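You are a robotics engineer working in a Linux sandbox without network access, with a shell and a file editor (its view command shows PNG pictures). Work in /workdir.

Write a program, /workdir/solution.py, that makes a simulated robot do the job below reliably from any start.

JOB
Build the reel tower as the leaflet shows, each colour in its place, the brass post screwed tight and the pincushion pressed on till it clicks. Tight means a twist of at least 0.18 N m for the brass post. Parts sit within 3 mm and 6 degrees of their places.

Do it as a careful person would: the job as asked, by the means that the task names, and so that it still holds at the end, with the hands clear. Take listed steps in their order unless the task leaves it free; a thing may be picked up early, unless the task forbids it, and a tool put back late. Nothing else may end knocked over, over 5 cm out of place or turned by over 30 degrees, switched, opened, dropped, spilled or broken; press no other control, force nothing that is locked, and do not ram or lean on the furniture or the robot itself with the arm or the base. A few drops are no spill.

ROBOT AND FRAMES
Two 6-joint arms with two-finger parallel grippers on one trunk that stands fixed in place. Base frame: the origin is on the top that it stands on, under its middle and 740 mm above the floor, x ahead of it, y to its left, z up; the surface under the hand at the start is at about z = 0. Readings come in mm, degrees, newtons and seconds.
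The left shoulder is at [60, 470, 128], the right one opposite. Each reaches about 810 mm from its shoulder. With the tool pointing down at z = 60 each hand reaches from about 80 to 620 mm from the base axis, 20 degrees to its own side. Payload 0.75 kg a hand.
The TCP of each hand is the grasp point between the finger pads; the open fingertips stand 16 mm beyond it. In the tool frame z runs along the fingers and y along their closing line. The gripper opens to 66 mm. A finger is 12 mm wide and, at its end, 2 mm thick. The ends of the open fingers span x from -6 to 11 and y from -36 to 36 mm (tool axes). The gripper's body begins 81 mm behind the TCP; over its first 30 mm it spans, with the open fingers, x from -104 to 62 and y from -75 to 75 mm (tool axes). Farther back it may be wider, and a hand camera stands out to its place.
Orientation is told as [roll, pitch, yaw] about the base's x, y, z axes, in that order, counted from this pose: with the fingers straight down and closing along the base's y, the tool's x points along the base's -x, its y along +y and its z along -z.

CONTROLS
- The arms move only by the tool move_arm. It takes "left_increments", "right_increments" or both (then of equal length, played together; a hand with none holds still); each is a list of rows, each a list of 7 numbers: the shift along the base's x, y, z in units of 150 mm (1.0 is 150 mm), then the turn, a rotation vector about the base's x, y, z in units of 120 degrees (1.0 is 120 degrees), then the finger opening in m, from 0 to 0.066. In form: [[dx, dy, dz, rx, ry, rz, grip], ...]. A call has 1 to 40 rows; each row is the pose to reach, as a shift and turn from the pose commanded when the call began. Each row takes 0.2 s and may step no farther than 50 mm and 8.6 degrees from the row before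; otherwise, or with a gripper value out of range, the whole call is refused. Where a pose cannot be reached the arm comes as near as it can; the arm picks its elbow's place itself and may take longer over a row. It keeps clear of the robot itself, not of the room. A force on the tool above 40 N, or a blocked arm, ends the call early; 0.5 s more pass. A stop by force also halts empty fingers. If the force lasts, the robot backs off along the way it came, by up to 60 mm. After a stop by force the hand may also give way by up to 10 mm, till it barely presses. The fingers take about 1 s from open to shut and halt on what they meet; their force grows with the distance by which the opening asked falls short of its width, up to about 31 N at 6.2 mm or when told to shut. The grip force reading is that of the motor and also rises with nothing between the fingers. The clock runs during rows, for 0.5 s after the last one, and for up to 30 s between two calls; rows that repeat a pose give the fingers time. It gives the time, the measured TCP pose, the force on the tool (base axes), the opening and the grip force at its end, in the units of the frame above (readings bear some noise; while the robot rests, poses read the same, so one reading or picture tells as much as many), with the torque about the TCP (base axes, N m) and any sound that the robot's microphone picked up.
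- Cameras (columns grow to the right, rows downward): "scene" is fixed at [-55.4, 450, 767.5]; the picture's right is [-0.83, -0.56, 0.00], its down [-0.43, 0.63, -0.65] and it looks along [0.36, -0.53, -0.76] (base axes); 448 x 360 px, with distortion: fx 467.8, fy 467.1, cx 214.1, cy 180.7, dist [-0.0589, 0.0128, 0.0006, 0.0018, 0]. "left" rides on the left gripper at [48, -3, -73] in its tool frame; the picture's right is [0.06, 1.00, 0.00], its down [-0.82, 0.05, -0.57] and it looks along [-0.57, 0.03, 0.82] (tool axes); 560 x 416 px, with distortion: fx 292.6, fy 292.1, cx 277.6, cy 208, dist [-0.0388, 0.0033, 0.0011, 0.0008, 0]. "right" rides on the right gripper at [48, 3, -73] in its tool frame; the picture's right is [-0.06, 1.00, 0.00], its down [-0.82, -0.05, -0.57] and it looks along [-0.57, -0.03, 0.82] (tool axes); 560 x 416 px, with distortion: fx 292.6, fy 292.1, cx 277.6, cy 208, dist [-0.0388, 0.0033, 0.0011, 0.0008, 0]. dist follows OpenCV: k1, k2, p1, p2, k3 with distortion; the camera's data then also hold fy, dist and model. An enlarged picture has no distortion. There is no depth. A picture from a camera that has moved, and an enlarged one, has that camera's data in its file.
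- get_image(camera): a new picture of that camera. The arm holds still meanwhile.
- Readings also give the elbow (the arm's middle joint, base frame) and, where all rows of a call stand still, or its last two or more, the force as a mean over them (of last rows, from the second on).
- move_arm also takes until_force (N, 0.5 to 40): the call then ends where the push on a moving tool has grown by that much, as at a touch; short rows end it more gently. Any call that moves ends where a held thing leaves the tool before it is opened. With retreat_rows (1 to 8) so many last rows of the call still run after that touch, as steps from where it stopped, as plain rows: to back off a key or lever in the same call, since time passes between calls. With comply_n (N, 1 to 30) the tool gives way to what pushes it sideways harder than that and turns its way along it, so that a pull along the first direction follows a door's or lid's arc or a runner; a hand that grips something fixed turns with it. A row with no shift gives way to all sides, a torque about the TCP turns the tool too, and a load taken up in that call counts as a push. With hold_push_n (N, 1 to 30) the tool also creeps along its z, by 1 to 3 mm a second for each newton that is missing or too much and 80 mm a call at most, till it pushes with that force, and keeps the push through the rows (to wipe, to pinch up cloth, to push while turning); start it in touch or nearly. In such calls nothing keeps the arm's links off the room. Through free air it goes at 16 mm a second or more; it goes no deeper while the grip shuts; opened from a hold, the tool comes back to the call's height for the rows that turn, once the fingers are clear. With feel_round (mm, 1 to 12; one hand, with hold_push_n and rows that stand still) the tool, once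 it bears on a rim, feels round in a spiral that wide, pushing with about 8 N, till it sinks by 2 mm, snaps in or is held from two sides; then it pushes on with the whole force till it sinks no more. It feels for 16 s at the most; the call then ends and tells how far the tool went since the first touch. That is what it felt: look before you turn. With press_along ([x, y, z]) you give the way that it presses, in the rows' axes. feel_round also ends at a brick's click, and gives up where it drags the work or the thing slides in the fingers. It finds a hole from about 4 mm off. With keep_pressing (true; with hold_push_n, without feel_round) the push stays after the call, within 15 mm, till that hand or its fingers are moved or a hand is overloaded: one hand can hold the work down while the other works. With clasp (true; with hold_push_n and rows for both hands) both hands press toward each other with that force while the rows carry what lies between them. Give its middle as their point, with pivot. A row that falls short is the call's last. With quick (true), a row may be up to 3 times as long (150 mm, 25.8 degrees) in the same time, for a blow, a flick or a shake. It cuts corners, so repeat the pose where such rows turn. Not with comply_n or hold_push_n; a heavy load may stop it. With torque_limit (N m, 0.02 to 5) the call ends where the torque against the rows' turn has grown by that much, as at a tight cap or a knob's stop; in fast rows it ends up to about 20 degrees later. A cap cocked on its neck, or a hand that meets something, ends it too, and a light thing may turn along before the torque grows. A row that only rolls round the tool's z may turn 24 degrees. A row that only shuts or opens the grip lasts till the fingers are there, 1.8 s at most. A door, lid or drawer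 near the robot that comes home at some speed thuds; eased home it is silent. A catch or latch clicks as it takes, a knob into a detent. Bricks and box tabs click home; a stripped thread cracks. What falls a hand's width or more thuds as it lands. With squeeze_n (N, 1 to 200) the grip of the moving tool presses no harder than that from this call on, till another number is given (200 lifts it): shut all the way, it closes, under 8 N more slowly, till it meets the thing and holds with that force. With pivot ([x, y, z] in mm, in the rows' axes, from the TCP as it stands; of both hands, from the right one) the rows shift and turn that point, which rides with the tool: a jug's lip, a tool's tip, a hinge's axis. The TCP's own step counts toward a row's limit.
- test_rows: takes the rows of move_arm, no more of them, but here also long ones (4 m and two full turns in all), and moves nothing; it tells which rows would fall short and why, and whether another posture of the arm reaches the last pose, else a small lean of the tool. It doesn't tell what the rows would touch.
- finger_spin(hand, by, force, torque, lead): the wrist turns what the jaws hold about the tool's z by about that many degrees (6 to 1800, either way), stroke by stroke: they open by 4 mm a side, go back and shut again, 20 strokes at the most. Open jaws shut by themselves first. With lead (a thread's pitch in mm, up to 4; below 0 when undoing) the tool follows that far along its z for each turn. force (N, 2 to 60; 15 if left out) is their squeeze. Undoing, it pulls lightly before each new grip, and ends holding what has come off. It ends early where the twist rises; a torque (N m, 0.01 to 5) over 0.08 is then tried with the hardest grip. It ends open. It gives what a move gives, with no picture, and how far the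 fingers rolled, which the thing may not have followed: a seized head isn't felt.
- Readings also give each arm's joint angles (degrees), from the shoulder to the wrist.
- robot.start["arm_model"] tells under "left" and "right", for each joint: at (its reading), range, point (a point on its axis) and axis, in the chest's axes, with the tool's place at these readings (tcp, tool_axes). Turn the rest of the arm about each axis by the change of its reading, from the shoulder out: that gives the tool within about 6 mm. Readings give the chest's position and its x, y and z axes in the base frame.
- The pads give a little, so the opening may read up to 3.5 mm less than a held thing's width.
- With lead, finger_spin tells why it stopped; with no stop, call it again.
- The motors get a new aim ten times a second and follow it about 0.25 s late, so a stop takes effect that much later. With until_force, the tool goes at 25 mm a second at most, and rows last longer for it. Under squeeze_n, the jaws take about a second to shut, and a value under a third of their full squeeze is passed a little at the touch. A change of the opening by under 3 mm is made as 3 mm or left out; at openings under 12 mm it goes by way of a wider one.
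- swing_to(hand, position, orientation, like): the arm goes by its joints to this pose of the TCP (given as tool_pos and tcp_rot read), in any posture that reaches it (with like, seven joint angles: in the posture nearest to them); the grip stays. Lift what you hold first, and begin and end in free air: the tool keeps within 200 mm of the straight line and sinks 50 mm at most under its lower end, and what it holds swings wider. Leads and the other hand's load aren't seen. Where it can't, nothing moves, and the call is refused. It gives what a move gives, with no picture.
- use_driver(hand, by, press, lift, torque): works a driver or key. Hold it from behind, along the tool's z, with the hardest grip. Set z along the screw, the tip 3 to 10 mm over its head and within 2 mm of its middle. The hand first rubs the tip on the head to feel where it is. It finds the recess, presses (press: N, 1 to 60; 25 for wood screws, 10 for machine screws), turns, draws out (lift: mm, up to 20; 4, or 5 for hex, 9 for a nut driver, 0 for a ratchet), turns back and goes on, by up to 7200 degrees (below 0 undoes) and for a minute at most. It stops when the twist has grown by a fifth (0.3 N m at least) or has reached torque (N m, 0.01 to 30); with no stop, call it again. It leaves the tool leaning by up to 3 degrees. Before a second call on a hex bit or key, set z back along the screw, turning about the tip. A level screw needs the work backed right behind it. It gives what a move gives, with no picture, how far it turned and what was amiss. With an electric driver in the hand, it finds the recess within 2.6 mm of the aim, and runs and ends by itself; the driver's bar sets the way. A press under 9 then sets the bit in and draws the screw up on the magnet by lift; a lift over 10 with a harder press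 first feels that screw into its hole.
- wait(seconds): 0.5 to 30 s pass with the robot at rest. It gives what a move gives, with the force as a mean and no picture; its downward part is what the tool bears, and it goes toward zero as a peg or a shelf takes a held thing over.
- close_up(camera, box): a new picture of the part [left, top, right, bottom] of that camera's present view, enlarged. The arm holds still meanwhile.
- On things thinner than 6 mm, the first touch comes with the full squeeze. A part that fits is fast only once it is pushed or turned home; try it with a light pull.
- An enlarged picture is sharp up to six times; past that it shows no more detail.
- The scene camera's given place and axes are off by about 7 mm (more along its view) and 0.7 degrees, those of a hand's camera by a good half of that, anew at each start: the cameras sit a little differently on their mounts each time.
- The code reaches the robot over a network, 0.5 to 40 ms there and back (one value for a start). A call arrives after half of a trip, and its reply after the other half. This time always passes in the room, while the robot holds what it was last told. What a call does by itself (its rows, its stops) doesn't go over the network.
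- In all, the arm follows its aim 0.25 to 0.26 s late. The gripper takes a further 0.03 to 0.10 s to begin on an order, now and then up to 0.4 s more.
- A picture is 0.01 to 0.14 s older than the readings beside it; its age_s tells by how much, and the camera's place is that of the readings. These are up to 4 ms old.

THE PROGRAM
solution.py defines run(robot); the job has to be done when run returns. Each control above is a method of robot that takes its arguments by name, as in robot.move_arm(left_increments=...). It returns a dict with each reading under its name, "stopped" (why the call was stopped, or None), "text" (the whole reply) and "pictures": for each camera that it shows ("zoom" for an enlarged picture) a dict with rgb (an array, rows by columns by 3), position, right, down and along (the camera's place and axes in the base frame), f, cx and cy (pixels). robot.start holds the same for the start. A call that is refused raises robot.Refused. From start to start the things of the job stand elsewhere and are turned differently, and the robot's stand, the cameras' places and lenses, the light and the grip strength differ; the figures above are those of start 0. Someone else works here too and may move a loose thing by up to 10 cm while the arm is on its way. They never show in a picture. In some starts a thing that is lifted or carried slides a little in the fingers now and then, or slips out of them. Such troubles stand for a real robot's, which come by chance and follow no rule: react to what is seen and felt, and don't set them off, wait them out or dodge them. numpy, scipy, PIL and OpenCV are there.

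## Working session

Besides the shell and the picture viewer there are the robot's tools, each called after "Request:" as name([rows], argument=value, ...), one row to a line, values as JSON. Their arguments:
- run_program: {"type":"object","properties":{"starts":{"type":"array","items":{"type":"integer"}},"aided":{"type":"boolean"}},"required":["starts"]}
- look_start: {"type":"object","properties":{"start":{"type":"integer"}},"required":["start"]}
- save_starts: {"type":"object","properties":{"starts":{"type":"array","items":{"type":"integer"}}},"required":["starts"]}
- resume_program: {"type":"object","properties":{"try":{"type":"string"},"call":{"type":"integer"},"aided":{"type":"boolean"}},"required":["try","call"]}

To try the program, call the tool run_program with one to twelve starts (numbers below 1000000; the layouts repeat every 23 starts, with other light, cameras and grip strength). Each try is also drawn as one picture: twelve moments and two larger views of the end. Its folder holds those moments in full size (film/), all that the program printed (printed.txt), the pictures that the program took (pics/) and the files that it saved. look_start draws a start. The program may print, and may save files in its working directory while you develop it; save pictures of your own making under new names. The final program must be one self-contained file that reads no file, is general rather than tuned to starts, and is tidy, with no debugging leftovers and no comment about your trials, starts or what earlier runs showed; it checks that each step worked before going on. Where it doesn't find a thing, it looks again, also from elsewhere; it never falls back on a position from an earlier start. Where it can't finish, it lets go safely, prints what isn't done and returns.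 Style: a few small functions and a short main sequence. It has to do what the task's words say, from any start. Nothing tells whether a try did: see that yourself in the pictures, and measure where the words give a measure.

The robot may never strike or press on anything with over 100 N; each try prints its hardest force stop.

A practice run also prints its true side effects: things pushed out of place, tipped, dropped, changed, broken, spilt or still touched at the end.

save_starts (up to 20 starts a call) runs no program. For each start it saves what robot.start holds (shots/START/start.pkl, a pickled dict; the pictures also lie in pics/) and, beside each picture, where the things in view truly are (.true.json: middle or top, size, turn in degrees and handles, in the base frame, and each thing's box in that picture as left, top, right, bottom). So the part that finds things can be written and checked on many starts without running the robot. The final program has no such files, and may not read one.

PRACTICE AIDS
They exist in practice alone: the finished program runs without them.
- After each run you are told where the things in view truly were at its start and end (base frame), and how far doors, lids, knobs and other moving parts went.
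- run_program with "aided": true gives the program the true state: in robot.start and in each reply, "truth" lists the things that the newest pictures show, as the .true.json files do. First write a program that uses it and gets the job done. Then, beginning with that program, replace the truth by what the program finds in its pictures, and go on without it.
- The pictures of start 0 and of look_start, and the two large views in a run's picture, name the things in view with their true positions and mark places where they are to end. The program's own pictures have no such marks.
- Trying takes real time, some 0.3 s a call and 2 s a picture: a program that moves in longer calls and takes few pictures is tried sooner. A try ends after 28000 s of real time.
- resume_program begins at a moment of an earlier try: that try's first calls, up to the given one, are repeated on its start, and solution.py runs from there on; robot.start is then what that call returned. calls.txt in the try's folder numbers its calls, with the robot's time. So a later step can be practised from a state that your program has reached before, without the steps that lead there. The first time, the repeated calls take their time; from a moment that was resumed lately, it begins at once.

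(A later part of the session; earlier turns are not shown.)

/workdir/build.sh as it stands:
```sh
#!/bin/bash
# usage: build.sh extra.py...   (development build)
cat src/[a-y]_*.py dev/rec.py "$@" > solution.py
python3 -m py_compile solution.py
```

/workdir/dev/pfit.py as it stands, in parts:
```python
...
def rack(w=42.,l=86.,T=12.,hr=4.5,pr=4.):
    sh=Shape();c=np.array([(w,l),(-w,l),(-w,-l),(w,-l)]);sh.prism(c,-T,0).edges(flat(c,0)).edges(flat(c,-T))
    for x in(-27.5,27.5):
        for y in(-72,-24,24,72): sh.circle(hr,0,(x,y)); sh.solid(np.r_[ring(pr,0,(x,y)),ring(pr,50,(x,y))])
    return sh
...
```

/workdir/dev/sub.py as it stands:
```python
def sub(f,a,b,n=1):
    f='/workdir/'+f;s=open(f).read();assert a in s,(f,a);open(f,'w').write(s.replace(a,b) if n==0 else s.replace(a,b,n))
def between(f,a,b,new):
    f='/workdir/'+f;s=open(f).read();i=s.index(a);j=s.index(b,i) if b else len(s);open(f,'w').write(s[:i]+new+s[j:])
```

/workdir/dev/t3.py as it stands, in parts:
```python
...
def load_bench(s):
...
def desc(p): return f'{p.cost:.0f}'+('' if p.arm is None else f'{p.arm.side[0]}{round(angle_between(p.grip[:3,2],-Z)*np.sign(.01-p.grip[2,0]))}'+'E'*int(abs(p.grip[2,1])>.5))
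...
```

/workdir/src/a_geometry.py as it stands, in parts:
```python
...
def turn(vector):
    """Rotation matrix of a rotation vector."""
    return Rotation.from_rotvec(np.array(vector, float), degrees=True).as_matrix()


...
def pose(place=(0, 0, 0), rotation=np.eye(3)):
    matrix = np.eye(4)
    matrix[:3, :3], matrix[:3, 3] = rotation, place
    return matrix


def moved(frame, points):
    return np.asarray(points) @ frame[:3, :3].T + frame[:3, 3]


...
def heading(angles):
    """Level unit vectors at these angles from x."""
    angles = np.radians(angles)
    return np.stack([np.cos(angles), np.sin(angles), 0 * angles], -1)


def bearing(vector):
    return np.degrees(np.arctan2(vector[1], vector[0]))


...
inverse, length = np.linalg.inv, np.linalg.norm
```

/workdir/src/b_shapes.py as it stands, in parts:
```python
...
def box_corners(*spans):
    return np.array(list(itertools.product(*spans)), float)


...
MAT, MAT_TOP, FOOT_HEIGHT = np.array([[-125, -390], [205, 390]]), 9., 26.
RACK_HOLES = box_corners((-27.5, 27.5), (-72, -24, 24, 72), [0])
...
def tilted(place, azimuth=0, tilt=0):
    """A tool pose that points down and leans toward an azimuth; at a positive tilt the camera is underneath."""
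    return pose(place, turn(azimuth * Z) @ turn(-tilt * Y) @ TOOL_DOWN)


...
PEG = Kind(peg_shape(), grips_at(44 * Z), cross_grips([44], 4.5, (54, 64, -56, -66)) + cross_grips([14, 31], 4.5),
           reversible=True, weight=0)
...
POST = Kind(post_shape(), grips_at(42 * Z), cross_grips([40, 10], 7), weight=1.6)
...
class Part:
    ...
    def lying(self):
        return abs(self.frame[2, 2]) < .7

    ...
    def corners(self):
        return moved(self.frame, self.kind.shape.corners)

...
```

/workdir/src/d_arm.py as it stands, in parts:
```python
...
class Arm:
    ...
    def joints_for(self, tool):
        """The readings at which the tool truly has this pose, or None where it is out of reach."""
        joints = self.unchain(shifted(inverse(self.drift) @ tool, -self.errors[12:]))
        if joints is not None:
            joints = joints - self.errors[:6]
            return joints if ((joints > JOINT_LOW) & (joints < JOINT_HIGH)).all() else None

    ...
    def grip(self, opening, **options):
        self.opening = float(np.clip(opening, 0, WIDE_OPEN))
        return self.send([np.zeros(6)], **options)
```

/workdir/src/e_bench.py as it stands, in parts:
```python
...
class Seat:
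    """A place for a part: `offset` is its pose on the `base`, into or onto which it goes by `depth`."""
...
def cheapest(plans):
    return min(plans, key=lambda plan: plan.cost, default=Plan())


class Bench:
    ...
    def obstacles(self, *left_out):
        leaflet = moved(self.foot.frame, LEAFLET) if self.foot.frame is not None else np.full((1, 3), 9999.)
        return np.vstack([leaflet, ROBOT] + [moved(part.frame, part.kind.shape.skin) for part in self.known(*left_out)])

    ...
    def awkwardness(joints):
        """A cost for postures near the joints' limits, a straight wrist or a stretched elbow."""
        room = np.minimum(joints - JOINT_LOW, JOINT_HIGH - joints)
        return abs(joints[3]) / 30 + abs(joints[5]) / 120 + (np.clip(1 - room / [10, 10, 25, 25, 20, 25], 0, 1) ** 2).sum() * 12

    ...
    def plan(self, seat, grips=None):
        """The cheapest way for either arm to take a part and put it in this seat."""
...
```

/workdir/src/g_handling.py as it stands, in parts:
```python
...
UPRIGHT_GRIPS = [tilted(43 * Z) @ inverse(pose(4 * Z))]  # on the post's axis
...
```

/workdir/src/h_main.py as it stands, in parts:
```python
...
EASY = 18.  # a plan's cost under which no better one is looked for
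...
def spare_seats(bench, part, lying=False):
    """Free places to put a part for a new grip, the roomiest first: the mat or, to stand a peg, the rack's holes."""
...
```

```bash
cd /workdir && cat src/h_main.py dev/common.py dev/rec.py dev/t3.py dev/util.py dev/sub.py
```

```text
# ------------------------------------------------------------------ building

FOOT_COLOURS, TIER_COLOURS = ("yellow", "orange", "red", "blue", "green"), ("pink", "purple", "white")
EASY = 18.  # a plan's cost under which no better one is looked for
MOST_TRIES = 9


def pegs_and_reels(bench, base, holes, colours, depth):
    """The leaflet's two steps for the holes of the foot or the tier."""
    pegs, reels = [], []
    for hole, colour in sorted(zip(holes, colours), key=lambda pair: pair[0][1]):
        peg = bench.add(f"peg for the {colour} reel", PEG, "walnut")
        pegs.append(Seat(peg, base, pose(hole - depth * Z), depth))
        reels.append(Seat(bench.add(f"{colour} reel", REEL, colour), peg, pose(depth * Z), 62 - depth))
    return [pegs, reels]


def leaflet_steps(bench):
    """The seats of each step of the leaflet."""
    column, tier = bench.add("column", COLUMN, "wood"), bench.add("tier", TIER, "wood")
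    post, cushion = bench.add("brass post", POST, "brass"), bench.add("pincushion", CUSHION, "velvet")
    return [*pegs_and_reels(bench, bench.foot, FOOT_HOLES, FOOT_COLOURS, 14),
            [Seat(column, bench.foot, pose(-13 * Z), 13)],
            [Seat(tier, column, pose(88 * Z), 13.5, 13.5)],
            [Seat(post, column, pose(102 * Z), 13)],
            *pegs_and_reels(bench, tier, TIER_HOLES + 14 * Z, TIER_COLOURS, 11),
            [Seat(cushion, post, pose(52 * Z), 8)]]


def spare_seats(bench, part, lying=False):
    """Free places to put a part for a new grip, the roomiest first: the mat or, to stand a peg, the rack's holes."""
    points, seats = bench.obstacles(part), []
    if part.kind is PEG and not lying:
        seats = [Seat(part, bench.rack, pose(hole), 12.5) for hole in RACK_HOLES if bench.rack.frame is not None]
        return [seat for seat in seats if length(points - moved(seat.frame, 40 * Z), axis=1).min() > 15]
    for spot in box_corners(*(np.arange(low + 40, high - 39, 30) for low, high in MAT.T), [-FOOT_HEIGHT]):
        place = moved(bench.foot.frame, spot)
        outward = bearing(place - bench.right.shoulder)
        rotation = turn(outward * Z) @ turn(-90 * lying * Y)
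        frame = pose(place - (rotation @ part.kind.middle) * [1, 1, 0] - (part.kind.shape.corners @ rotation[2]).min() * Z, rotation)
        taken = np.r_[moved(frame, part.kind.shape.corners[::9]), [place - 70 * lying * heading(outward)]]
        room = KDTree(taken[:, :2]).query(points[:, :2], distance_upper_bound=70)[0].clip(0, 70).min()
        joints = bench.right.joints_for(tilted(place + 70 * Z, outward))
        if room > 15 and joints is not None:
            seats.append((bench.awkwardness(joints) - room / 7, Seat(part, bench.foot, inverse(bench.foot.frame) @ frame)))
    seats = [seat for _, seat in sorted(seats, key=lambda pair: pair[0])]
    return [seat for k, seat in enumerate(seats) if all(length(seat.offset - other.offset) > 35 for other in seats[:k])][:8]


def choose_plan(bench, seat):
    """The way straight to the seat or, where that is awkward, to a place from which a new grip does better."""
    part = seat.part
    best = bench.plan(seat, UPRIGHT_GRIPS if part.kind is POST else None)
    for lying, toll in [(False, 12), (True, 22)][:1 + part.lying]:
        for spare in spare_seats(bench, part, lying) if best.cost > toll + EASY else []:
            plan = bench.plan(spare)
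            best = cheapest([best, dataclasses.replace(plan, cost=plan.cost + toll)])
            if plan.cost < EASY:
                break
    return best


def put_aside(bench, arm, seat, goal):
    goal = enter(bench, arm, seat, goal)
    press(arm, goal, 2)
    release(bench, arm, seat.part, goal)


def fit_part(bench, seat):
    """Puts a part in its seat and checks it there, or only puts it aside where it needs another grip."""
    part = seat.part
    locate(bench, part)
    started, plan = seat.has_part(seat.depth - 3), choose_plan(bench, seat)
    note("plan", "started" if started else "", part, plan)  # dev
    if plan.cost == np.inf:
        raise Trouble(f"no hand can get at the {part.name}")
    arm = plan.arm
    grasp(bench, plan)
    arm.heard, goal = "", seat.turned_like(part.frame)
    if not started:
        arm.glide(shifted(arm.tool, 28 * Z), push=0)
        if plan.seat is not seat:
            return put_aside(bench, arm, plan.seat, plan.goal)
        goal = enter(bench, arm, seat, plan.goal)
    {POST: screw_tight, CUSHION: click_on}.get(part.kind, push_home)(arm, goal)
    release(bench, arm, part, goal)
    if not seat.has_part(2.5):
        raise Trouble(f"the {part.name} is not home")
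    part.frame, part.loose = turned_like(part.frame, seat.frame, part.kind.symmetry), False


def lay_down(bench, arm):
    """Puts the load on a free place: upright if the hand can do that, else on its side, else as it is."""
    part = arm.held
    for lying in [False, True][:1 + bool(part.kind.lying_grips)]:
        plan = cheapest(bench.plan_with_load(arm, seat, 0) for seat in spare_seats(bench, part, lying))
        if plan.cost < 3 * EASY and arm.holding:
            with contextlib.suppress(Trouble):
                put_aside(bench, arm, plan.seat, plan.goal)
        if not arm.holding:
            return
    spot = spare_seats(bench, dataclasses.replace(part, kind=REEL))[0].frame[:3, 3]
    lowest = np.r_[moved(arm.load, part.kind.shape.corners), moved(arm.tool, hand_shape(round(arm.width)).corners)][:, 2].min()
    tool = shifted(arm.tool, spot - [*arm.load[:2, 3], lowest])
    bench.travel(arm, shifted(tool, 40 * Z))
    arm.glide(tool, push=0)


def recover(bench, seat):
    """Gets the hands empty after a mishap, and notes where to look for what they held."""
    for arm in bench.arms:
        part = arm.held
        if part is None:
            continue
        with contextlib.suppress(Trouble):
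            arm.grip(0)
            part.frame = arm.load
            if arm.holding and not (part is seat.part and seat.has_part(seat.depth - 3)):
                arm.glide(shifted(arm.tool, 25 * Z), push=0)
                lay_down(bench, arm)
        if arm.held:
            part.frame, holding = arm.load, arm.holding
            if part is seat.part and length(part.frame[:2, 3] - seat.frame[:2, 3]) < 8:
                part.frame = seat.turned_like(part.frame)
            elif not holding:
                part.forget()
            with contextlib.suppress(Trouble):
                let_go(arm)


def build(bench, steps):
    """Works through the leaflet's steps in their order, trying again after each mishap."""
    for seats in steps:
        while pending := [seat for seat in seats if seat.part.loose]:
            seat = min(pending, key=lambda seat: seat.tries)
            note("step", bench, steps, seat)  # dev
            if seat.tries >= MOST_TRIES:
                raise Trouble(f"the {seat.part.name} cannot be fitted")
            seat.tries += 1
            try:
                fit_part(bench, seat)
            except Trouble as trouble:
                print(f"Trying again: {trouble}.")
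                note("TROUBLE", trouble)  # dev
                recover(bench, seat)


def run(robot):
    bench = Bench(robot)
    steps = leaflet_steps(bench)
    try:
        calibrate(bench)
        survey(bench)
        build(bench, steps)
    except Trouble as trouble:
        print(f"Stopping: {trouble}.")
    for arm in bench.arms * 2:
        with contextlib.suppress(Trouble):
            bench.park(arm)
    undone = [seat.part.name for seats in steps for seat in seats if seat.part.loose]
    print("Not fitted: " + ", ".join(undone) + "." if undone else "The tower is built.")
np.set_printoptions(precision=2,suppress=True,linewidth=200)
import time as _time
SHOTS=[];T0=_time.process_time();ROBOT_=[]
def draw(view,items,s=1,label='',others=()):
    im=cv2.resize(view.rgb.clip(0,255).astype('u1'),None,fx=s,fy=s,interpolation=cv2.INTER_CUBIC)
    for k,(shape,frame) in enumerate(items):
        sc=EdgeScan(view,shape,frame,1,list(others)+items[:k]+items[k+1:])
        ok=(sc.strength*(abs(sc.place)*sc.step<max(.25*sc.scale,.8))).max(1)>.25 if len(sc.pixels) else []
        for p,k in zip(sc.pixels,ok): cv2.circle(im,tuple(((p*s+(s-1)/2)*16).round().astype(int).tolist()),18,(0,255,0) if k else (255,0,255),-1,cv2.LINE_AA,4)
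    cv2.putText(im,label,(3,16),0,.55,(0,255,255),2)
    return im
def shot(view,items=(),label='',others=()):
    SHOTS.append(label);cv2.imwrite(f'v{len(SHOTS):03d}.jpg',draw(view,list(items),1,f'{len(SHOTS)} {label}',others)[...,::-1]);return len(SHOTS)
FOLLOWS=[]
def out(*a): open('dev.txt','a').write(' '.join(str(x) for x in a)+'\n')
def note(what,*a):
    if what=='follow':
        arm,q,d,free=a;FOLLOWS.append((arm.side,q,d,free,arm.joints.copy(),arm.give.copy(),arm.robot.n))
    elif what=='guess': pass
    elif what=='line_up': out('    line',a[0],round(a[1],1))
    elif what=='refit':
        part,views,others,before,s=a
        out(f'   v{shot(views[-1],[(part.kind.shape,part.frame)],part.name,others)}',part.name,f'{s:.2f}',difference(before,part.frame).round(1))
    elif what=='inspect':
        part,views,frame,w=a
        out(f'   v{shot(views[0])},v{shot(views[1],[(part.kind.shape,frame)],part.name)} inspect',part.name,f'{w:.2f}',difference(part.frame,frame).round(1))
    elif what=='found': out('   found',a[0].name,round(a[1],2),a[0].middle.round(),a[0].frame[:3,2])
    elif what=='plan':
        tag,part,p=a
        out('  plan',tag,part.name,round(p.cost,1),*(() if p.arm is None else (p.arm.side,round(angle_between(p.grip[:3,2],-Z)*np.sign(.01-p.grip[2,0])),p.arm.joints_for(p.start@p.grip).round(),p.arm.joints_for(p.goal@p.grip).round(),'at',part.middle.round(),part.frame[:3,2])))
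    elif what=='step':
        B,steps,seat=a;r=B.right.robot
        out('==',seat.part.name,'try',seat.tries,'#',r.n,'t',max(x.reply['clock'] for x in B.arms),'cpu',round(_time.process_time()-T0));checkpoint(B,steps)
    elif what=='foot': out(f'   v{shot(a[0],[(FOOT.shape,a[1])],"foot")} foot',round(a[2],2),a[1][:3,3],a[3])
    elif what=='say': say(*a)
    elif what=='look': out('   v',shot(a[0].look(a[1]),[],a[2]))
    elif what=='calibrated': pass
    else: out(what,*a)
def checkpoint(B,steps):
    parts=[(p.frame,p.last,p.loose) for p in B.parts]
    arms=[{**a.__dict__,'robot':None,'held':a.held and B.parts.index(a.held),'lens':{**a.lens,'rgb':a.lens['rgb']}} for a in B.arms]
    import gzip;pickle.dump((parts,arms,[s.tries for st in steps for s in st]),gzip.open(f'ck{B.right.robot.n}.pkl','wb',1))
def restore(robot,path):
    import gzip;parts,arms,tries=pickle.load(gzip.open(path,'rb'))
    global Arm
    A=Arm;Arm=lambda *a:A.__new__(A);B=Bench(robot);Arm=A;steps=leaflet_steps(B);B.surveyed=True
    for p,x in zip(B.parts,parts): p.frame,p.last,p.loose=x
    for a,d in zip(B.arms,arms): a.__dict__.update(d);a.robot=robot;a.held=None if a.held is None else B.parts[a.held]
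    for s,t in zip([s for st in steps for s in st],tries): s.tries=t
    if robot: robot.n=int(path.split('ck')[-1][:-4])
    return B,steps
def say(arm,tag,r=None):
    r=r or arm.reply;s=arm.side
    out('  ',tag,'#',arm.robot.n,'t',r['clock'],'F',r[s+'_contact_force'],'w',r[s+'_grip_width'],r[s+'_finger_force'],r['stopped'] or '',{k:v for k,v in r.items() if not k.startswith(('left','right','chest')) and k not in('clock','text','pictures','stopped','truth')} or '')
final_run=run
def body(robot): final_run(robot)
def run(robot):
    robot=Rec(robot)
    try: body(robot)
    except Exception:
        import traceback;out(traceback.format_exc());raise
    finally: robot.save();pickle.dump(FOLLOWS,open('follows.pkl','wb'));out('END cpu',round(_time.process_time()-T0))
import pickle, time as _time
class Rec:
    """development wrapper: logs every call"""
    def __init__(s,robot):
        s.r=robot; s.start=robot.start; s.Refused=robot.Refused; s.log=[]; s.n=0
        s.log.append(dict(n=0,name='start',args={},res=s._strip(robot.start)))
    def _strip(s,res):
        o={k:v for k,v in res.items() if k not in('pictures','text')}
        o['text']=res.get('text','')
        o['pictures']={c:{a:b for a,b in p.items() if a!='rgb'} for c,p in res.get('pictures',{}).items()}
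        return o
    def __getattr__(s,name):
        f=getattr(s.r,name)
        def call(**kw):
            s.n+=1
            t=_time.time()
            res=f(**kw)
            s.log.append(dict(n=s.n,name=name,args=kw,res=s._strip(res),dt=_time.time()-t))
            return res
        return call
    def save(s):
        pickle.dump(s.log,open('log.pkl','wb'))
import sys,time; sys.path.insert(0,'dev')
from off import *
import off
def load_bench(s):
    d=f'runs/019_start{s}';log=pickle.load(open(d+'/log.pkl','rb'));B=Bench(fake(log,d));steps=leaflet_steps(B);B.surveyed=True
    _,F,E=pickle.load(open(d+'/survey.pkl','rb'));B.right.errors,B.left.errors=E
    W=dict(pickle.load(open(d+'/found.pkl','rb')));M={'peg rack':'rack','brass post':'post','pincushion':'cushion'}
    for p in B.parts:
        p.frame=W.get(M.get(p.name,p.name.split()[0]))
        if p.frame is not None: p.frame=shifted(p.frame,2*Z)
    for peg,hole in zip([p for p in B.parts if p.kind is PEG],sorted(moved(B.rack.frame,RACK_HOLES),key=lambda h:length(h-B.foot.middle))): peg.frame=pose(hole)
    return B,steps
def desc(p): return f'{p.cost:.0f}'+('' if p.arm is None else f'{p.arm.side[0]}{round(angle_between(p.grip[:3,2],-Z)*np.sign(.01-p.grip[2,0]))}'+'E'*int(abs(p.grip[2,1])>.5))
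def dry(B,seat):
    part=seat.part;line=f' {part.name[:3] if part.kind is not PEG else ""}{"_" if part.lying else ""}'
    for k in range(4):
        p=choose_plan(B,seat);line+=desc(p)
        if p.seat is None or p.seat is seat: break
        part.frame=p.goal;line+=f'@{"_"*int(part.lying)}{part.middle[:2].round().astype(int)}>'
    part.frame=seat.frame
    return line
if __name__=='__main__':
  for s in map(int,sys.argv[1:]):
    B,steps=load_bench(s);t0=time.time();line=f'{s}:'
    for seats in steps: line+=' |'+''.join(dry(B,seat) for seat in seats)
    print(line,round(time.time()-t0),flush=True)
import json,glob,pickle,numpy as np,cv2
from PIL import Image
np.set_printoptions(precision=2,suppress=True,linewidth=200)
def rundir(n): return sorted(glob.glob(f'/workdir/runs/{n}*'))[0]
def load(run,n,cam='*'):
    d=run if '/' in run else rundir(run)
    f=sorted(glob.glob(f'{d}/pics/{n:03d}_{cam}.png'))[0]
    p=json.load(open(f[:-4]+'.json'))
    p={k:(np.array(v) if isinstance(v,list) else v) for k,v in p.items()}
    p['rgb']=np.array(Image.open(f).convert('RGB'))
    return p
def rectify(pic,z,x0,x1,y0,y1,s):
    # top view, x up, y left
    xs=np.arange(x1,x0,-1/s);ys=np.arange(y1,y0,-1/s)
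    X,Y=np.meshgrid(xs,ys,indexing='ij')
    P=np.stack([X,Y,np.full_like(X,z)],-1)-pic['position']
    d=P@pic['along'];a=P@pic['right']/d;b=P@pic['down']/d
    if 'dist' in pic:
        k1,k2,p1,p2,k3=pic['dist'];r=a*a+b*b;g=1+k1*r+k2*r*r
        a,b=a*g+2*p1*a*b+p2*(r+2*a*a),b*g+p1*(r+2*b*b)+2*p2*a*b
    u=pic['cx']+pic['f']*a;v=pic['cy']+pic.get('fy',pic['f'])*b
    return cv2.remap(pic['rgb'],u.astype('f4'),v.astype('f4'),cv2.INTER_CUBIC)
def loadlog(run):
    d=run if '/' in run else rundir(run)
    log=pickle.load(open(d+'/log.pkl','rb'))
    fs=[f for f in sorted(glob.glob(d+'/pics/*.png'),key=lambda f:int(f.split('/')[-1].split('_')[0])) if not f.split('/')[-1].startswith('000')]
    k=0;state=log[0]['res']
    for l in log[1:]:
        if 'right_tool_pos' in l['res']: state=l['res']
        l['state']=state
        if l['name'] in('get_image','close_up'):
            l['file']=fs[k];k+=1
    return log
def picof(l):
    p=dict(list(l['res']['pictures'].values())[0]);p['rgb']=np.array(Image.open(l['file']).convert('RGB'));return p
def sheet(ims,cols=4,scale=1.,out='/workdir/pics/m1.png',labels=None):
    from PIL import ImageDraw
    ims=[Image.open(i).convert('RGB') if isinstance(i,str) else Image.fromarray(np.clip(i,0,255).astype('u1')) for i in ims]
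    ims=[i.resize((int(i.width*scale),int(i.height*scale)),Image.LANCZOS) for i in ims]
    w=max(i.width for i in ims);h=max(i.height for i in ims)
    M=Image.new('RGB',(w*cols,h*((len(ims)+cols-1)//cols)))
    for k,i in enumerate(ims):
        if labels: ImageDraw.Draw(i).text((3,3),str(labels[k]),fill=(0,255,0),font_size=14)
        M.paste(i,((k%cols)*w,(k//cols)*h))
    M.save(out)
def vs(run,ns,cols=4,scale=.75,out='/workdir/pics/m1.png'):
    d=run if '/' in run else rundir(run)
    sheet([f'{d}/v{n:03d}.jpg' for n in ns],cols,scale,out)
def sub(f,a,b,n=1):
    f='/workdir/'+f;s=open(f).read();assert a in s,(f,a);open(f,'w').write(s.replace(a,b) if n==0 else s.replace(a,b,n))
def between(f,a,b,new):
    f='/workdir/'+f;s=open(f).read();i=s.index(a);j=s.index(b,i) if b else len(s);open(f,'w').write(s[:i]+new+s[j:])
```

```bash
cd /workdir && export OMP_NUM_THREADS=1 && sed -i 's/return abs(self.frame\[2, 2\]) < .7/return bool(abs(self.frame[2, 2]) < .7)/' src/b_shapes.py && cat dev/off.py && ./build.sh dev/common.py && (timeout 550 python3 dev/t3.py 2 5 6 7 9 12 & timeout 550 python3 dev/t3.py 13 15 16 18 20 22; wait)
```

```text
"""offline helpers on top of src"""
import sys,glob,os; sys.path.insert(0,'/workdir/dev')
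exec(''.join(open(f).read() for f in sorted(glob.glob('/workdir/src/[a-y]_*.py'))))
from util import *
def fake(log,d):
    class R: start=dict(log[0]['res'])
    R.start['pictures']={c:dict(p,rgb=np.array(Image.open(f'{d}/pics/000_{c}.png').convert('RGB'))) for c,p in R.start['pictures'].items()}
    return R
def viewof(arm,l):
    arm.take_readings(l['state'],np.array(l['state'][arm.side+'_joint angles'])[[0,1,3,4,5,6]])
    return arm.view_of(picof(l))
def draw(view,items,s=1):
    im=cv2.resize(view.rgb.clip(0,255).astype('u1'),None,fx=s,fy=s,interpolation=cv2.INTER_CUBIC)
    for shape,frame in items:
        sc=EdgeScan(view,shape,frame,1)
        ok=(sc.strength*(abs(sc.place)*sc.step<max(.25*sc.scale,.8))).max(1)>.25 if len(sc.pixels) else []
        for p,k in zip(sc.pixels,ok): cv2.circle(im,tuple(((p*s+(s-1)/2)*16).round().astype(int).tolist()),18,(0,255,0) if k else (255,0,255),-1,cv2.LINE_AA,4)
    return im
def plane(view,O,U,V,ur,vr,s,grid=5):
    a,b=np.meshgrid(np.arange(*ur,1/s),np.arange(*vr,1/s)[::-1])
    im=view.colours(view.project(O+a[...,None]*U+b[...,None]*V)).clip(0,255).astype('u1');H,W=a.shape
    for u in range(int(np.ceil(ur[0]/grid))*grid,int(ur[1]),grid):
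        for v in range(int(np.ceil(vr[0]/grid))*grid,int(vr[1]),grid):
            c=(int(round((u-ur[0])*s)),int(round(H-1-(v-vr[0])*s)))
            cv2.circle(im,c,2 if u%10==0 and v%10==0 else 1,(255,0,0) if u==0 or v==0 else (0,255,255),-1)
            if u==0 and v%10==0: cv2.putText(im,str(v),(0,c[1]+4),0,.45,(0,255,0))
    return im
def note(*a): pass
def survey_of(d):
    P,F,E=pickle.load(open(d+'/survey.pkl','rb'))
    return [View(p,fr,[(fingers(66,1.5),t)],g) for p,fr,t,g in P],F
2: | 2r12 1r0 3r24 2r12 2l12 | gre0r0 blu2r0 yel0r0 red1r0 ora_13r54 | col0r0 | tie17l24 | bra_30r-56@[ 219 -289]>0r0 | 3r24 11r44 4l24 | whi2r12 pin4r0 pur1r0 | pin7r0 11
5: | 2r12 1r0 3r24 2r12 2l12 | gre1r0 blu_12r54 yel_12r54 red0r0 ora2r0 | col3r24 | tie13l24 | bra_30r54@[ 401 -259]>0r0 | 3r24 11r44 4l24 | whi2r12 pin3r0 pur1r0 | pin6r0 10
13: | 2r12 0r0 3r24 2l12 2l12 | gre1r0 blu0r0 yel_16r-36 red1r0 ora1r0 | col0r0 | tie13l24 | bra_38l108@_[217 -22]>37r-90@_[ 395 -264]>35r-72@_[ 395 -264]>35r-72@_[ 395 -264]> | 3r24 10r44 4l24 | whi2r12 pin3r0 pur1r0 | pin6r0 46
15: | 3r24 2r12 4l24 0l0 0l0 | gre2r0 blu1r0 yel1r0 red2r12 ora_20r-36 | col3r24 | tie9l12 | bra_25r54@[ 395 -266]>0r0 | 7r34 22l54 2l12 | whi2r12 pin_15r54 pur2r0 | pin3r0 12
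16: | 2r12 1r0 3r24 2l12 2l12 | gre0r0 blu1r0 yel_17r-36 red2r12 ora0r0 | col0r0 | tie12r24 | bra_38r-72@_[ 218 -289]>36r-72@_[ 218 -289]>36r-72@_[ 218 -289]>36r-72@_[ 218 -289]> | 3r24 11r44 4l24 | whi2r12 pin3r0 pur2r0 | pin5r0 34
6: | 2r12 0r0 3r24 2l12 2l12 | gre0r0 blu2r0 yel0r0 red1r0 ora2r0 | col_41l90@_[214 -21]>36r-72@_[ 213 -291]>36r-72@_[ 213 -291]>36r-72@_[ 213 -291]> | tie12l24 | bra_44r-108@_[ 393 -261]>36r-72@_[ 213 -291]>37r-72@_[ 213 -291]>37r-72@_[ 213 -291]> | 3r24 10r44 4l24 | whi2r12 pin3r0 pur2r0 | pin2r0 106
7: | 4r24 2r12 4l24 0l0 0l0 | gre1r0 blu1r0 yel_19r-36 red0r0 ora1r0 | col0r0 | tie8l12 | bra_24r44@[ 424 -214]>0r0 | 5r34 21l54 3l12 | whi3r12 pin3r0 pur2r0 | pin6r0 11
18: | 4l24 2l12 2l12 0l0 0l0 | gre0r0 blu0r0 yel0r0 red1r0 ora3r12 | col4l12 | tie4l0 | bra_30r54@[ 213 -191]>2r0 | 16r54 15l44 2l12 | whi2r12 pin_51r90E@_[ 213 -191]>35r90E@_[ 213 -191]>35r90E@_[ 213 -191]>35r90E@_[ 213 -191]> pur_23r54 | pin11r12 58
9: | 4l24 2l12 2l12 0l0 0l0 | gre2r12 blu_13r54 yel1r0 red1r0 ora2r12 | col2l12 | tie6l0 | bra_33l54@[ 221 -189]>4r0 | 16r54 16l44 2l12 | whi4r12 pin10r12 pur9r12 | pin11r12 15
12: | 2r12 0r0 3r24 2l12 2l12 | gre1r0 blu1r0 yel0r0 red1r0 ora_11r54 | col3r24 | tie13l24 | bra_37r-72@_[ 333 -387]>37r-72@_[ 333 -387]>37r-72@_[ 333 -387]>37r-72@_[ 333 -387]> | 3r24 10r44 4l24 | whi3r12 pin10r-24 pur2r0 | pin4r0 34
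20: | 2r12 1r0 3r24 2l12 2l12 | gre0r0 blu1r0 yel0r0 red1r0 ora1r0 | col0r0 | tie12l24 | bra_66r108@_[ 215 -438]>38r-90@_[ 393 -257]>35r-72@_[ 393 -257]>35r-72@_[ 393 -257]> | 3r24 10r44 4l24 | whi2r12 pin_37r-72@_[ 244 -288]>35r90E@_[ 244 -288]>35r90E@_[ 244 -288]>35r90E@_[ 244 -288]> pur1r0 | pin6r0 114
22: | 2r12 0r0 3r24 2l12 2l12 | gre1r0 blu_11r54 yel_17r44 red2r12 ora1r0 | col1r0 | tie13l24 | bra_24r54@[ 215 -290]>0r0 | 3r24 10r44 4l24 | whi2r12 pin3r0 pur2r0 | pin4r0 10
```

```bash
cd /workdir && export OMP_NUM_THREADS=1 && cat > dev/t4.py <<'EOF'
import sys; sys.path.insert(0,'dev')
from t3 import *
B,steps=load_bench(int(sys.argv[1]))
for seats in steps[:4]:
    for s in seats: s.part.frame=s.frame
def follow(seat):
    part=seat.part
    best=B.plan(seat,UPRIGHT_GRIPS if part.kind is POST else None)
    for spare in spare_seats(B,part,False)[:3] if best.cost>30 else []:
        p=B.plan(spare);best=cheapest([best,dataclasses.replace(p,cost=p.cost+12)])
    return best
for seat in steps[4][0],steps[6][0]:
    if seat is steps[6][0]:
        for seats in steps[4:6]:
            for s in seats: s.part.frame=s.frame
    part=seat.part
    for sp in spare_seats(B,part,True)[:3]:
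        mid=moved(sp.frame,part.kind.middle);line=f'{part.name} {mid.round()}'
        for a in range(-120,121,30):
            part.frame=pose(mid,turn(a*Z))@pose(-mid)@sp.frame
            line+=f' {a}:'+desc(follow(seat))
        print(line,flush=True)
EOF
(timeout 550 python3 dev/t4.py 13 > /tmp/a.txt & timeout 550 python3 dev/t4.py 18 > /tmp/b.txt; wait); cat /tmp/a.txt /tmp/b.txt
```

```text
brass post [ 395. -264.   22.] -120:inf -90:inf -60:inf -30:inf 0:inf 30:26r54 60:56r-56 90:35r54 120:46r-56
brass post [ 365. -294.   22.] -120:65r-56 -90:inf -60:inf -30:26r54 0:inf 30:26r54 60:39r-46 90:45r-56 120:38r54
brass post [ 425. -234.   22.] -120:inf -90:inf -60:inf -30:inf 0:inf 30:26r54 60:40r-46 90:43r54 120:44r-56
white reel [ 425. -264.   22.] -120:22r-56 -90:13r54 -60:21r-56 -30:26r-56 0:inf 30:17r54 60:22r-56 90:13r54 120:21r-56
white reel [ 245. -293.   22.] -120:14r54 -90:21r-36 -60:11r44 -30:18r54 0:inf 30:18r54 60:14r54 90:21r-36 120:11r44
white reel [ 455. -205.   22.] -120:14r54 -90:45r-56 -60:inf -30:inf 0:37r-56 30:14r54 60:14r54 90:45r-56 120:inf
brass post [ 213. -191.   22.] -120:39r44 -90:23r54 -60:23r44 -30:25r54 0:inf 30:25r54 60:24r54 90:23r54 120:23r54
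brass post [ 363. -190.   22.] -120:inf -90:46r-56 -60:inf -30:25r54 0:inf 30:25r54 60:24r54 90:24r54 120:30r-46
brass post [ 423. -220.   22.] -120:31r-56 -90:31r-56 -60:24r54 -30:25r54 0:inf 30:28r54 60:30r-46 90:24r54 120:31r-56
white reel [ 213. -191.   22.] -120:15r54 -90:15r54 -60:11r44 -30:13r44 0:inf 30:17r54 60:15r54 90:15r54 120:11r44
white reel [ 393. -160.   22.] -120:15r54 -90:15r54 -60:23r-56 -30:35r54 0:inf 30:16r54 60:15r54 90:15r54 120:23r-56
white reel [ 363. -190.   22.] -120:15r54 -90:15r54 -60:22r-46 -30:17r54 0:23r54 30:17r54 60:15r54 90:15r54 120:22r-46
```

```bash
cd /workdir && export OMP_NUM_THREADS=1 && python3 - <<'EOF'
import sys; sys.path.insert(0,'dev')
from sub import *
sub('src/h_main.py','''        rotation = turn(outward * Z) @ turn(-90 * lying * Y)
''','''        rotation = turn((outward + 30) * Z) @ turn(-90 * lying * Y)  # askew, to suit the wrist
''')
sub('src/h_main.py','''[place - 70 * lying * heading(outward)]]''','''[place + 70 * rotation[:, 2]]]''')
EOF
(timeout 570 python3 dev/t3.py 6 12 16 > /tmp/a.txt & timeout 570 python3 dev/t3.py 13 18 20 > /tmp/b.txt; wait); cat /tmp/a.txt /tmp/b.txt
```

```text
6: | 2r12 0r0 3r24 2l12 2l12 | gre0r0 blu2r0 yel0r0 red1r0 ora2r0 | col_43r72@_[454 -51]>34r72@_[ 213 -291]>32r54 | tie12l24 | bra_35r90@_[ 213 -291]>35r72@_[ 213 -291]>35r72@_[ 213 -291]>35r72@_[ 213 -291]> | 3r24 10r44 4l24 | whi2r12 pin3r0 pur2r0 | pin2r0 83
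12: | 2r12 0r0 3r24 2l12 2l12 | gre1r0 blu1r0 yel0r0 red1r0 ora_11r54 | col3r24 | tie13l24 | bra_37r-72@_[ 333 -387]>28r54@[ 272 -446]>0r0 | 3r24 10r44 4l24 | whi3r12 pin10r-24 pur2r0 | pin4r0 19
16: | 2r12 1r0 3r24 2l12 2l12 | gre0r0 blu1r0 yel_17r-36 red2r12 ora0r0 | col0r0 | tie12r24 | bra_38r-72@_[ 218 -289]>35r72@_[ 218 -289]>35r72@_[ 218 -289]>35r72@_[ 218 -289]> | 3r24 11r44 4l24 | whi2r12 pin3r0 pur2r0 | pin5r0 40
13: | 2r12 0r0 3r24 2l12 2l12 | gre1r0 blu0r0 yel_16r-36 red1r0 ora1r0 | col0r0 | tie13l24 | bra_51r-72@_[ 456 -145]>25r54@[ 395 -264]>0r0 | 3r24 10r44 4l24 | whi2r12 pin3r0 pur1r0 | pin6r0 20
18: | 4l24 2l12 2l12 0l0 0l0 | gre0r0 blu0r0 yel0r0 red1r0 ora3r12 | col4l12 | tie4l0 | bra_30r54@[ 213 -191]>2r0 | 16r54 15l44 2l12 | whi2r12 pin_51r90E@_[ 213 -191]>20r54 pur_23r54 | pin11r12 25
20: | 2r12 1r0 3r24 2l12 2l12 | gre0r0 blu1r0 yel0r0 red1r0 ora1r0 | col0r0 | tie12l24 | bra_57r108@_[ 423 -257]>30r-36@[ 275 -468]>0r0 | 3r24 10r44 4l24 | whi2r12 pin_34r72@_[ 214 -288]>34r-56 pur1r0 | pin6r0 68
```

```bash
cd /workdir && export OMP_NUM_THREADS=1 && python3 - <<'EOF'
import sys; sys.path.insert(0,'dev')
from sub import *
between('src/h_main.py','def spare_seats','def put_aside','''def spare_seats(bench, part, lying=False):
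    """Free places to put a part for a new grip, the roomiest first: the mat or, to stand a peg, the rack's holes."""
    points, seats = bench.obstacles(part), []
    if part.kind is PEG and not lying:
        seats = [Seat(part, bench.rack, pose(hole), 12.5) for hole in RACK_HOLES if bench.rack.frame is not None]
        return [seat for seat in seats if length(points - moved(seat.frame, 40 * Z), axis=1).min() > 15]
    spots = box_corners(*(np.arange(low + 40, high - 39, 30) for low, high in MAT.T), [-FOOT_HEIGHT])
    for place, skew in itertools.product(moved(bench.foot.frame, spots), (35, -35) if lying else [0]):
        outward = bearing(place - bench.right.shoulder)
        rotation = turn((outward + skew) * Z) @ turn(-90 * lying * Y)
        frame = pose(place - (rotation @ part.kind.middle) * [1, 1, 0] - (part.kind.shape.corners @ rotation[2]).min() * Z, rotation)
        taken = np.r_[moved(frame, part.kind.shape.corners[::9]), [place + 70 * rotation[:, 2]]]
        room = KDTree(taken[:, :2]).query(points[:, :2], distance_upper_bound=90)[0].clip(0, 90).min()
        joints = bench.right.joints_for(tilted(place + 70 * Z, outward))
        if room > 15 and joints is not None:
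            seats.append((bench.awkwardness(joints) - room / 7, Seat(part, bench.foot, inverse(bench.foot.frame) @ frame)))
    chosen = []
    for _, seat in sorted(seats, key=lambda pair: pair[0]):
        chosen += [seat] * all(length(seat.offset - other.offset) > 45 for other in chosen)
    return chosen[:8]


def upright_plan(bench, seat):
    """The way straight to the seat or, where that is awkward, to a place where the part stands for a new grip."""
    best = bench.plan(seat, UPRIGHT_GRIPS if seat.part.kind is POST else None)
    for spare in spare_seats(bench, seat.part):
        if best.cost > EASY:
            plan = bench.plan(spare)
            best = cheapest([best, dataclasses.replace(plan, cost=plan.cost + REGRIP)])
    return best


def choose_plan(bench, seat):
    """The next move for a part; one that lies where it cannot well be stood up is first laid somewhere else."""
    part, best = seat.part, upright_plan(bench, seat)
    for spare in spare_seats(bench, part, lying=True) if part.lying else []:
        if best.cost > 2 * EASY and (plan := bench.plan(spare)).cost < best.cost:
            before, part.frame = part.frame, plan.goal
            plan.cost += upright_plan(bench, seat).cost
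            best, part.frame = cheapest([best, plan]), before
    return best


''')
sub('src/h_main.py','''EASY = 18.  # a plan's cost under which no better one is looked for
''','''EASY, REGRIP = 30., 12.  # a plan's cost under which no better one is looked for, and that of one more grip
''')
sub('src/h_main.py','plan.cost < 3 * EASY','plan.cost < 2 * EASY')
EOF
(timeout 570 python3 dev/t3.py 6 12 16 2 5 > /tmp/a.txt & timeout 570 python3 dev/t3.py 13 18 20 9 7 > /tmp/b.txt; wait); cat /tmp/a.txt /tmp/b.txt
```

```text
6: | 2r12 0r0 3r24 2l12 2l12 | gre0r0 blu2r0 yel0r0 red1r0 ora2r0 | col_51r72@_[ 213 -291]>30r54 | tie12l24 | bra_44r90@_[ 423 -291]>31r-56@[ 273 -471]>0r0 | 3r24 10r44 4l24 | whi2r12 pin3r0 pur2r0 | pin2r0 71
12: | 2r12 0r0 3r24 2l12 2l12 | gre1r0 blu1r0 yel0r0 red1r0 ora_11r54 | col3r24 | tie13l24 | bra_42r54@[ 363 -387]>0r0 | 3r24 10r44 4l24 | whi3r12 pin10r-24 pur2r0 | pin4r0 27
16: | 2r12 1r0 3r24 2l12 2l12 | gre0r0 blu1r0 yel_17r-36 red2r12 ora0r0 | col0r0 | tie12r24 | bra_55r90@_[ 218 -289]>39r-56@[ 218 -349]>0r0 | 3r24 11r44 4l24 | whi2r12 pin3r0 pur2r0 | pin5r0 39
2: | 2r12 1r0 3r24 2r12 2l12 | gre0r0 blu2r0 yel0r0 red1r0 ora_13r54 | col0r0 | tie17l24 | bra_30r-56@[ 219 -289]>0r0 | 3r24 11r44 4l24 | whi2r12 pin4r0 pur1r0 | pin7r0 19
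5: | 2r12 1r0 3r24 2r12 2l12 | gre1r0 blu_12r54 yel_12r54 red0r0 ora2r0 | col3r24 | tie13l24 | bra_30r54@[ 371 -289]>0r0 | 3r24 11r44 4l24 | whi2r12 pin3r0 pur1r0 | pin6r0 20
13: | 2r12 0r0 3r24 2l12 2l12 | gre1r0 blu0r0 yel_16r-36 red1r0 ora1r0 | col0r0 | tie13l24 | bra_55r90@_[ 304 -323]>26r54@[ 334 -323]>0r0 | 3r24 10r44 4l24 | whi2r12 pin3r0 pur1r0 | pin6r0 25
18: | 4l24 2l12 2l12 0l0 0l0 | gre0r0 blu0r0 yel0r0 red1r0 ora3r12 | col4l12 | tie4l0 | bra_30r54@[ 273 -220]>2r0 | 16r54 15l44 2l12 | whi2r12 pin_49r90E@_[ 213 -221]>20r54 pur_23r54 | pin11r12 38
20: | 2r12 1r0 3r24 2l12 2l12 | gre0r0 blu1r0 yel0r0 red1r0 ora1r0 | col0r0 | tie12l24 | bra_59r108@_[ 334 -317]>25r54@[ 214 -288]>0r0 | 3r24 10r44 4l24 | whi2r12 pin_32r72@_[ 274 -318]>20r54 pur1r0 | pin6r0 60
9: | 4l24 2l12 2l12 0l0 0l0 | gre2r12 blu_13r54 yel1r0 red1r0 ora2r12 | col2l12 | tie6l0 | bra_32l54@[ 221 -249]>4r0 | 16r54 16l44 2l12 | whi4r12 pin10r12 pur9r12 | pin11r12 26
7: | 4r24 2r12 4l24 0l0 0l0 | gre1r0 blu1r0 yel_19r-36 red0r0 ora1r0 | col0r0 | tie8l12 | bra_24r44@[ 424 -244]>0r0 | 5r34 21l54 3l12 | whi3r12 pin3r0 pur2r0 | pin6r0 18
```

```bash
cd /workdir && ./build.sh dev/common.py && cp -r src bak/src_$(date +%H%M)
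```

```text
(no output)
```

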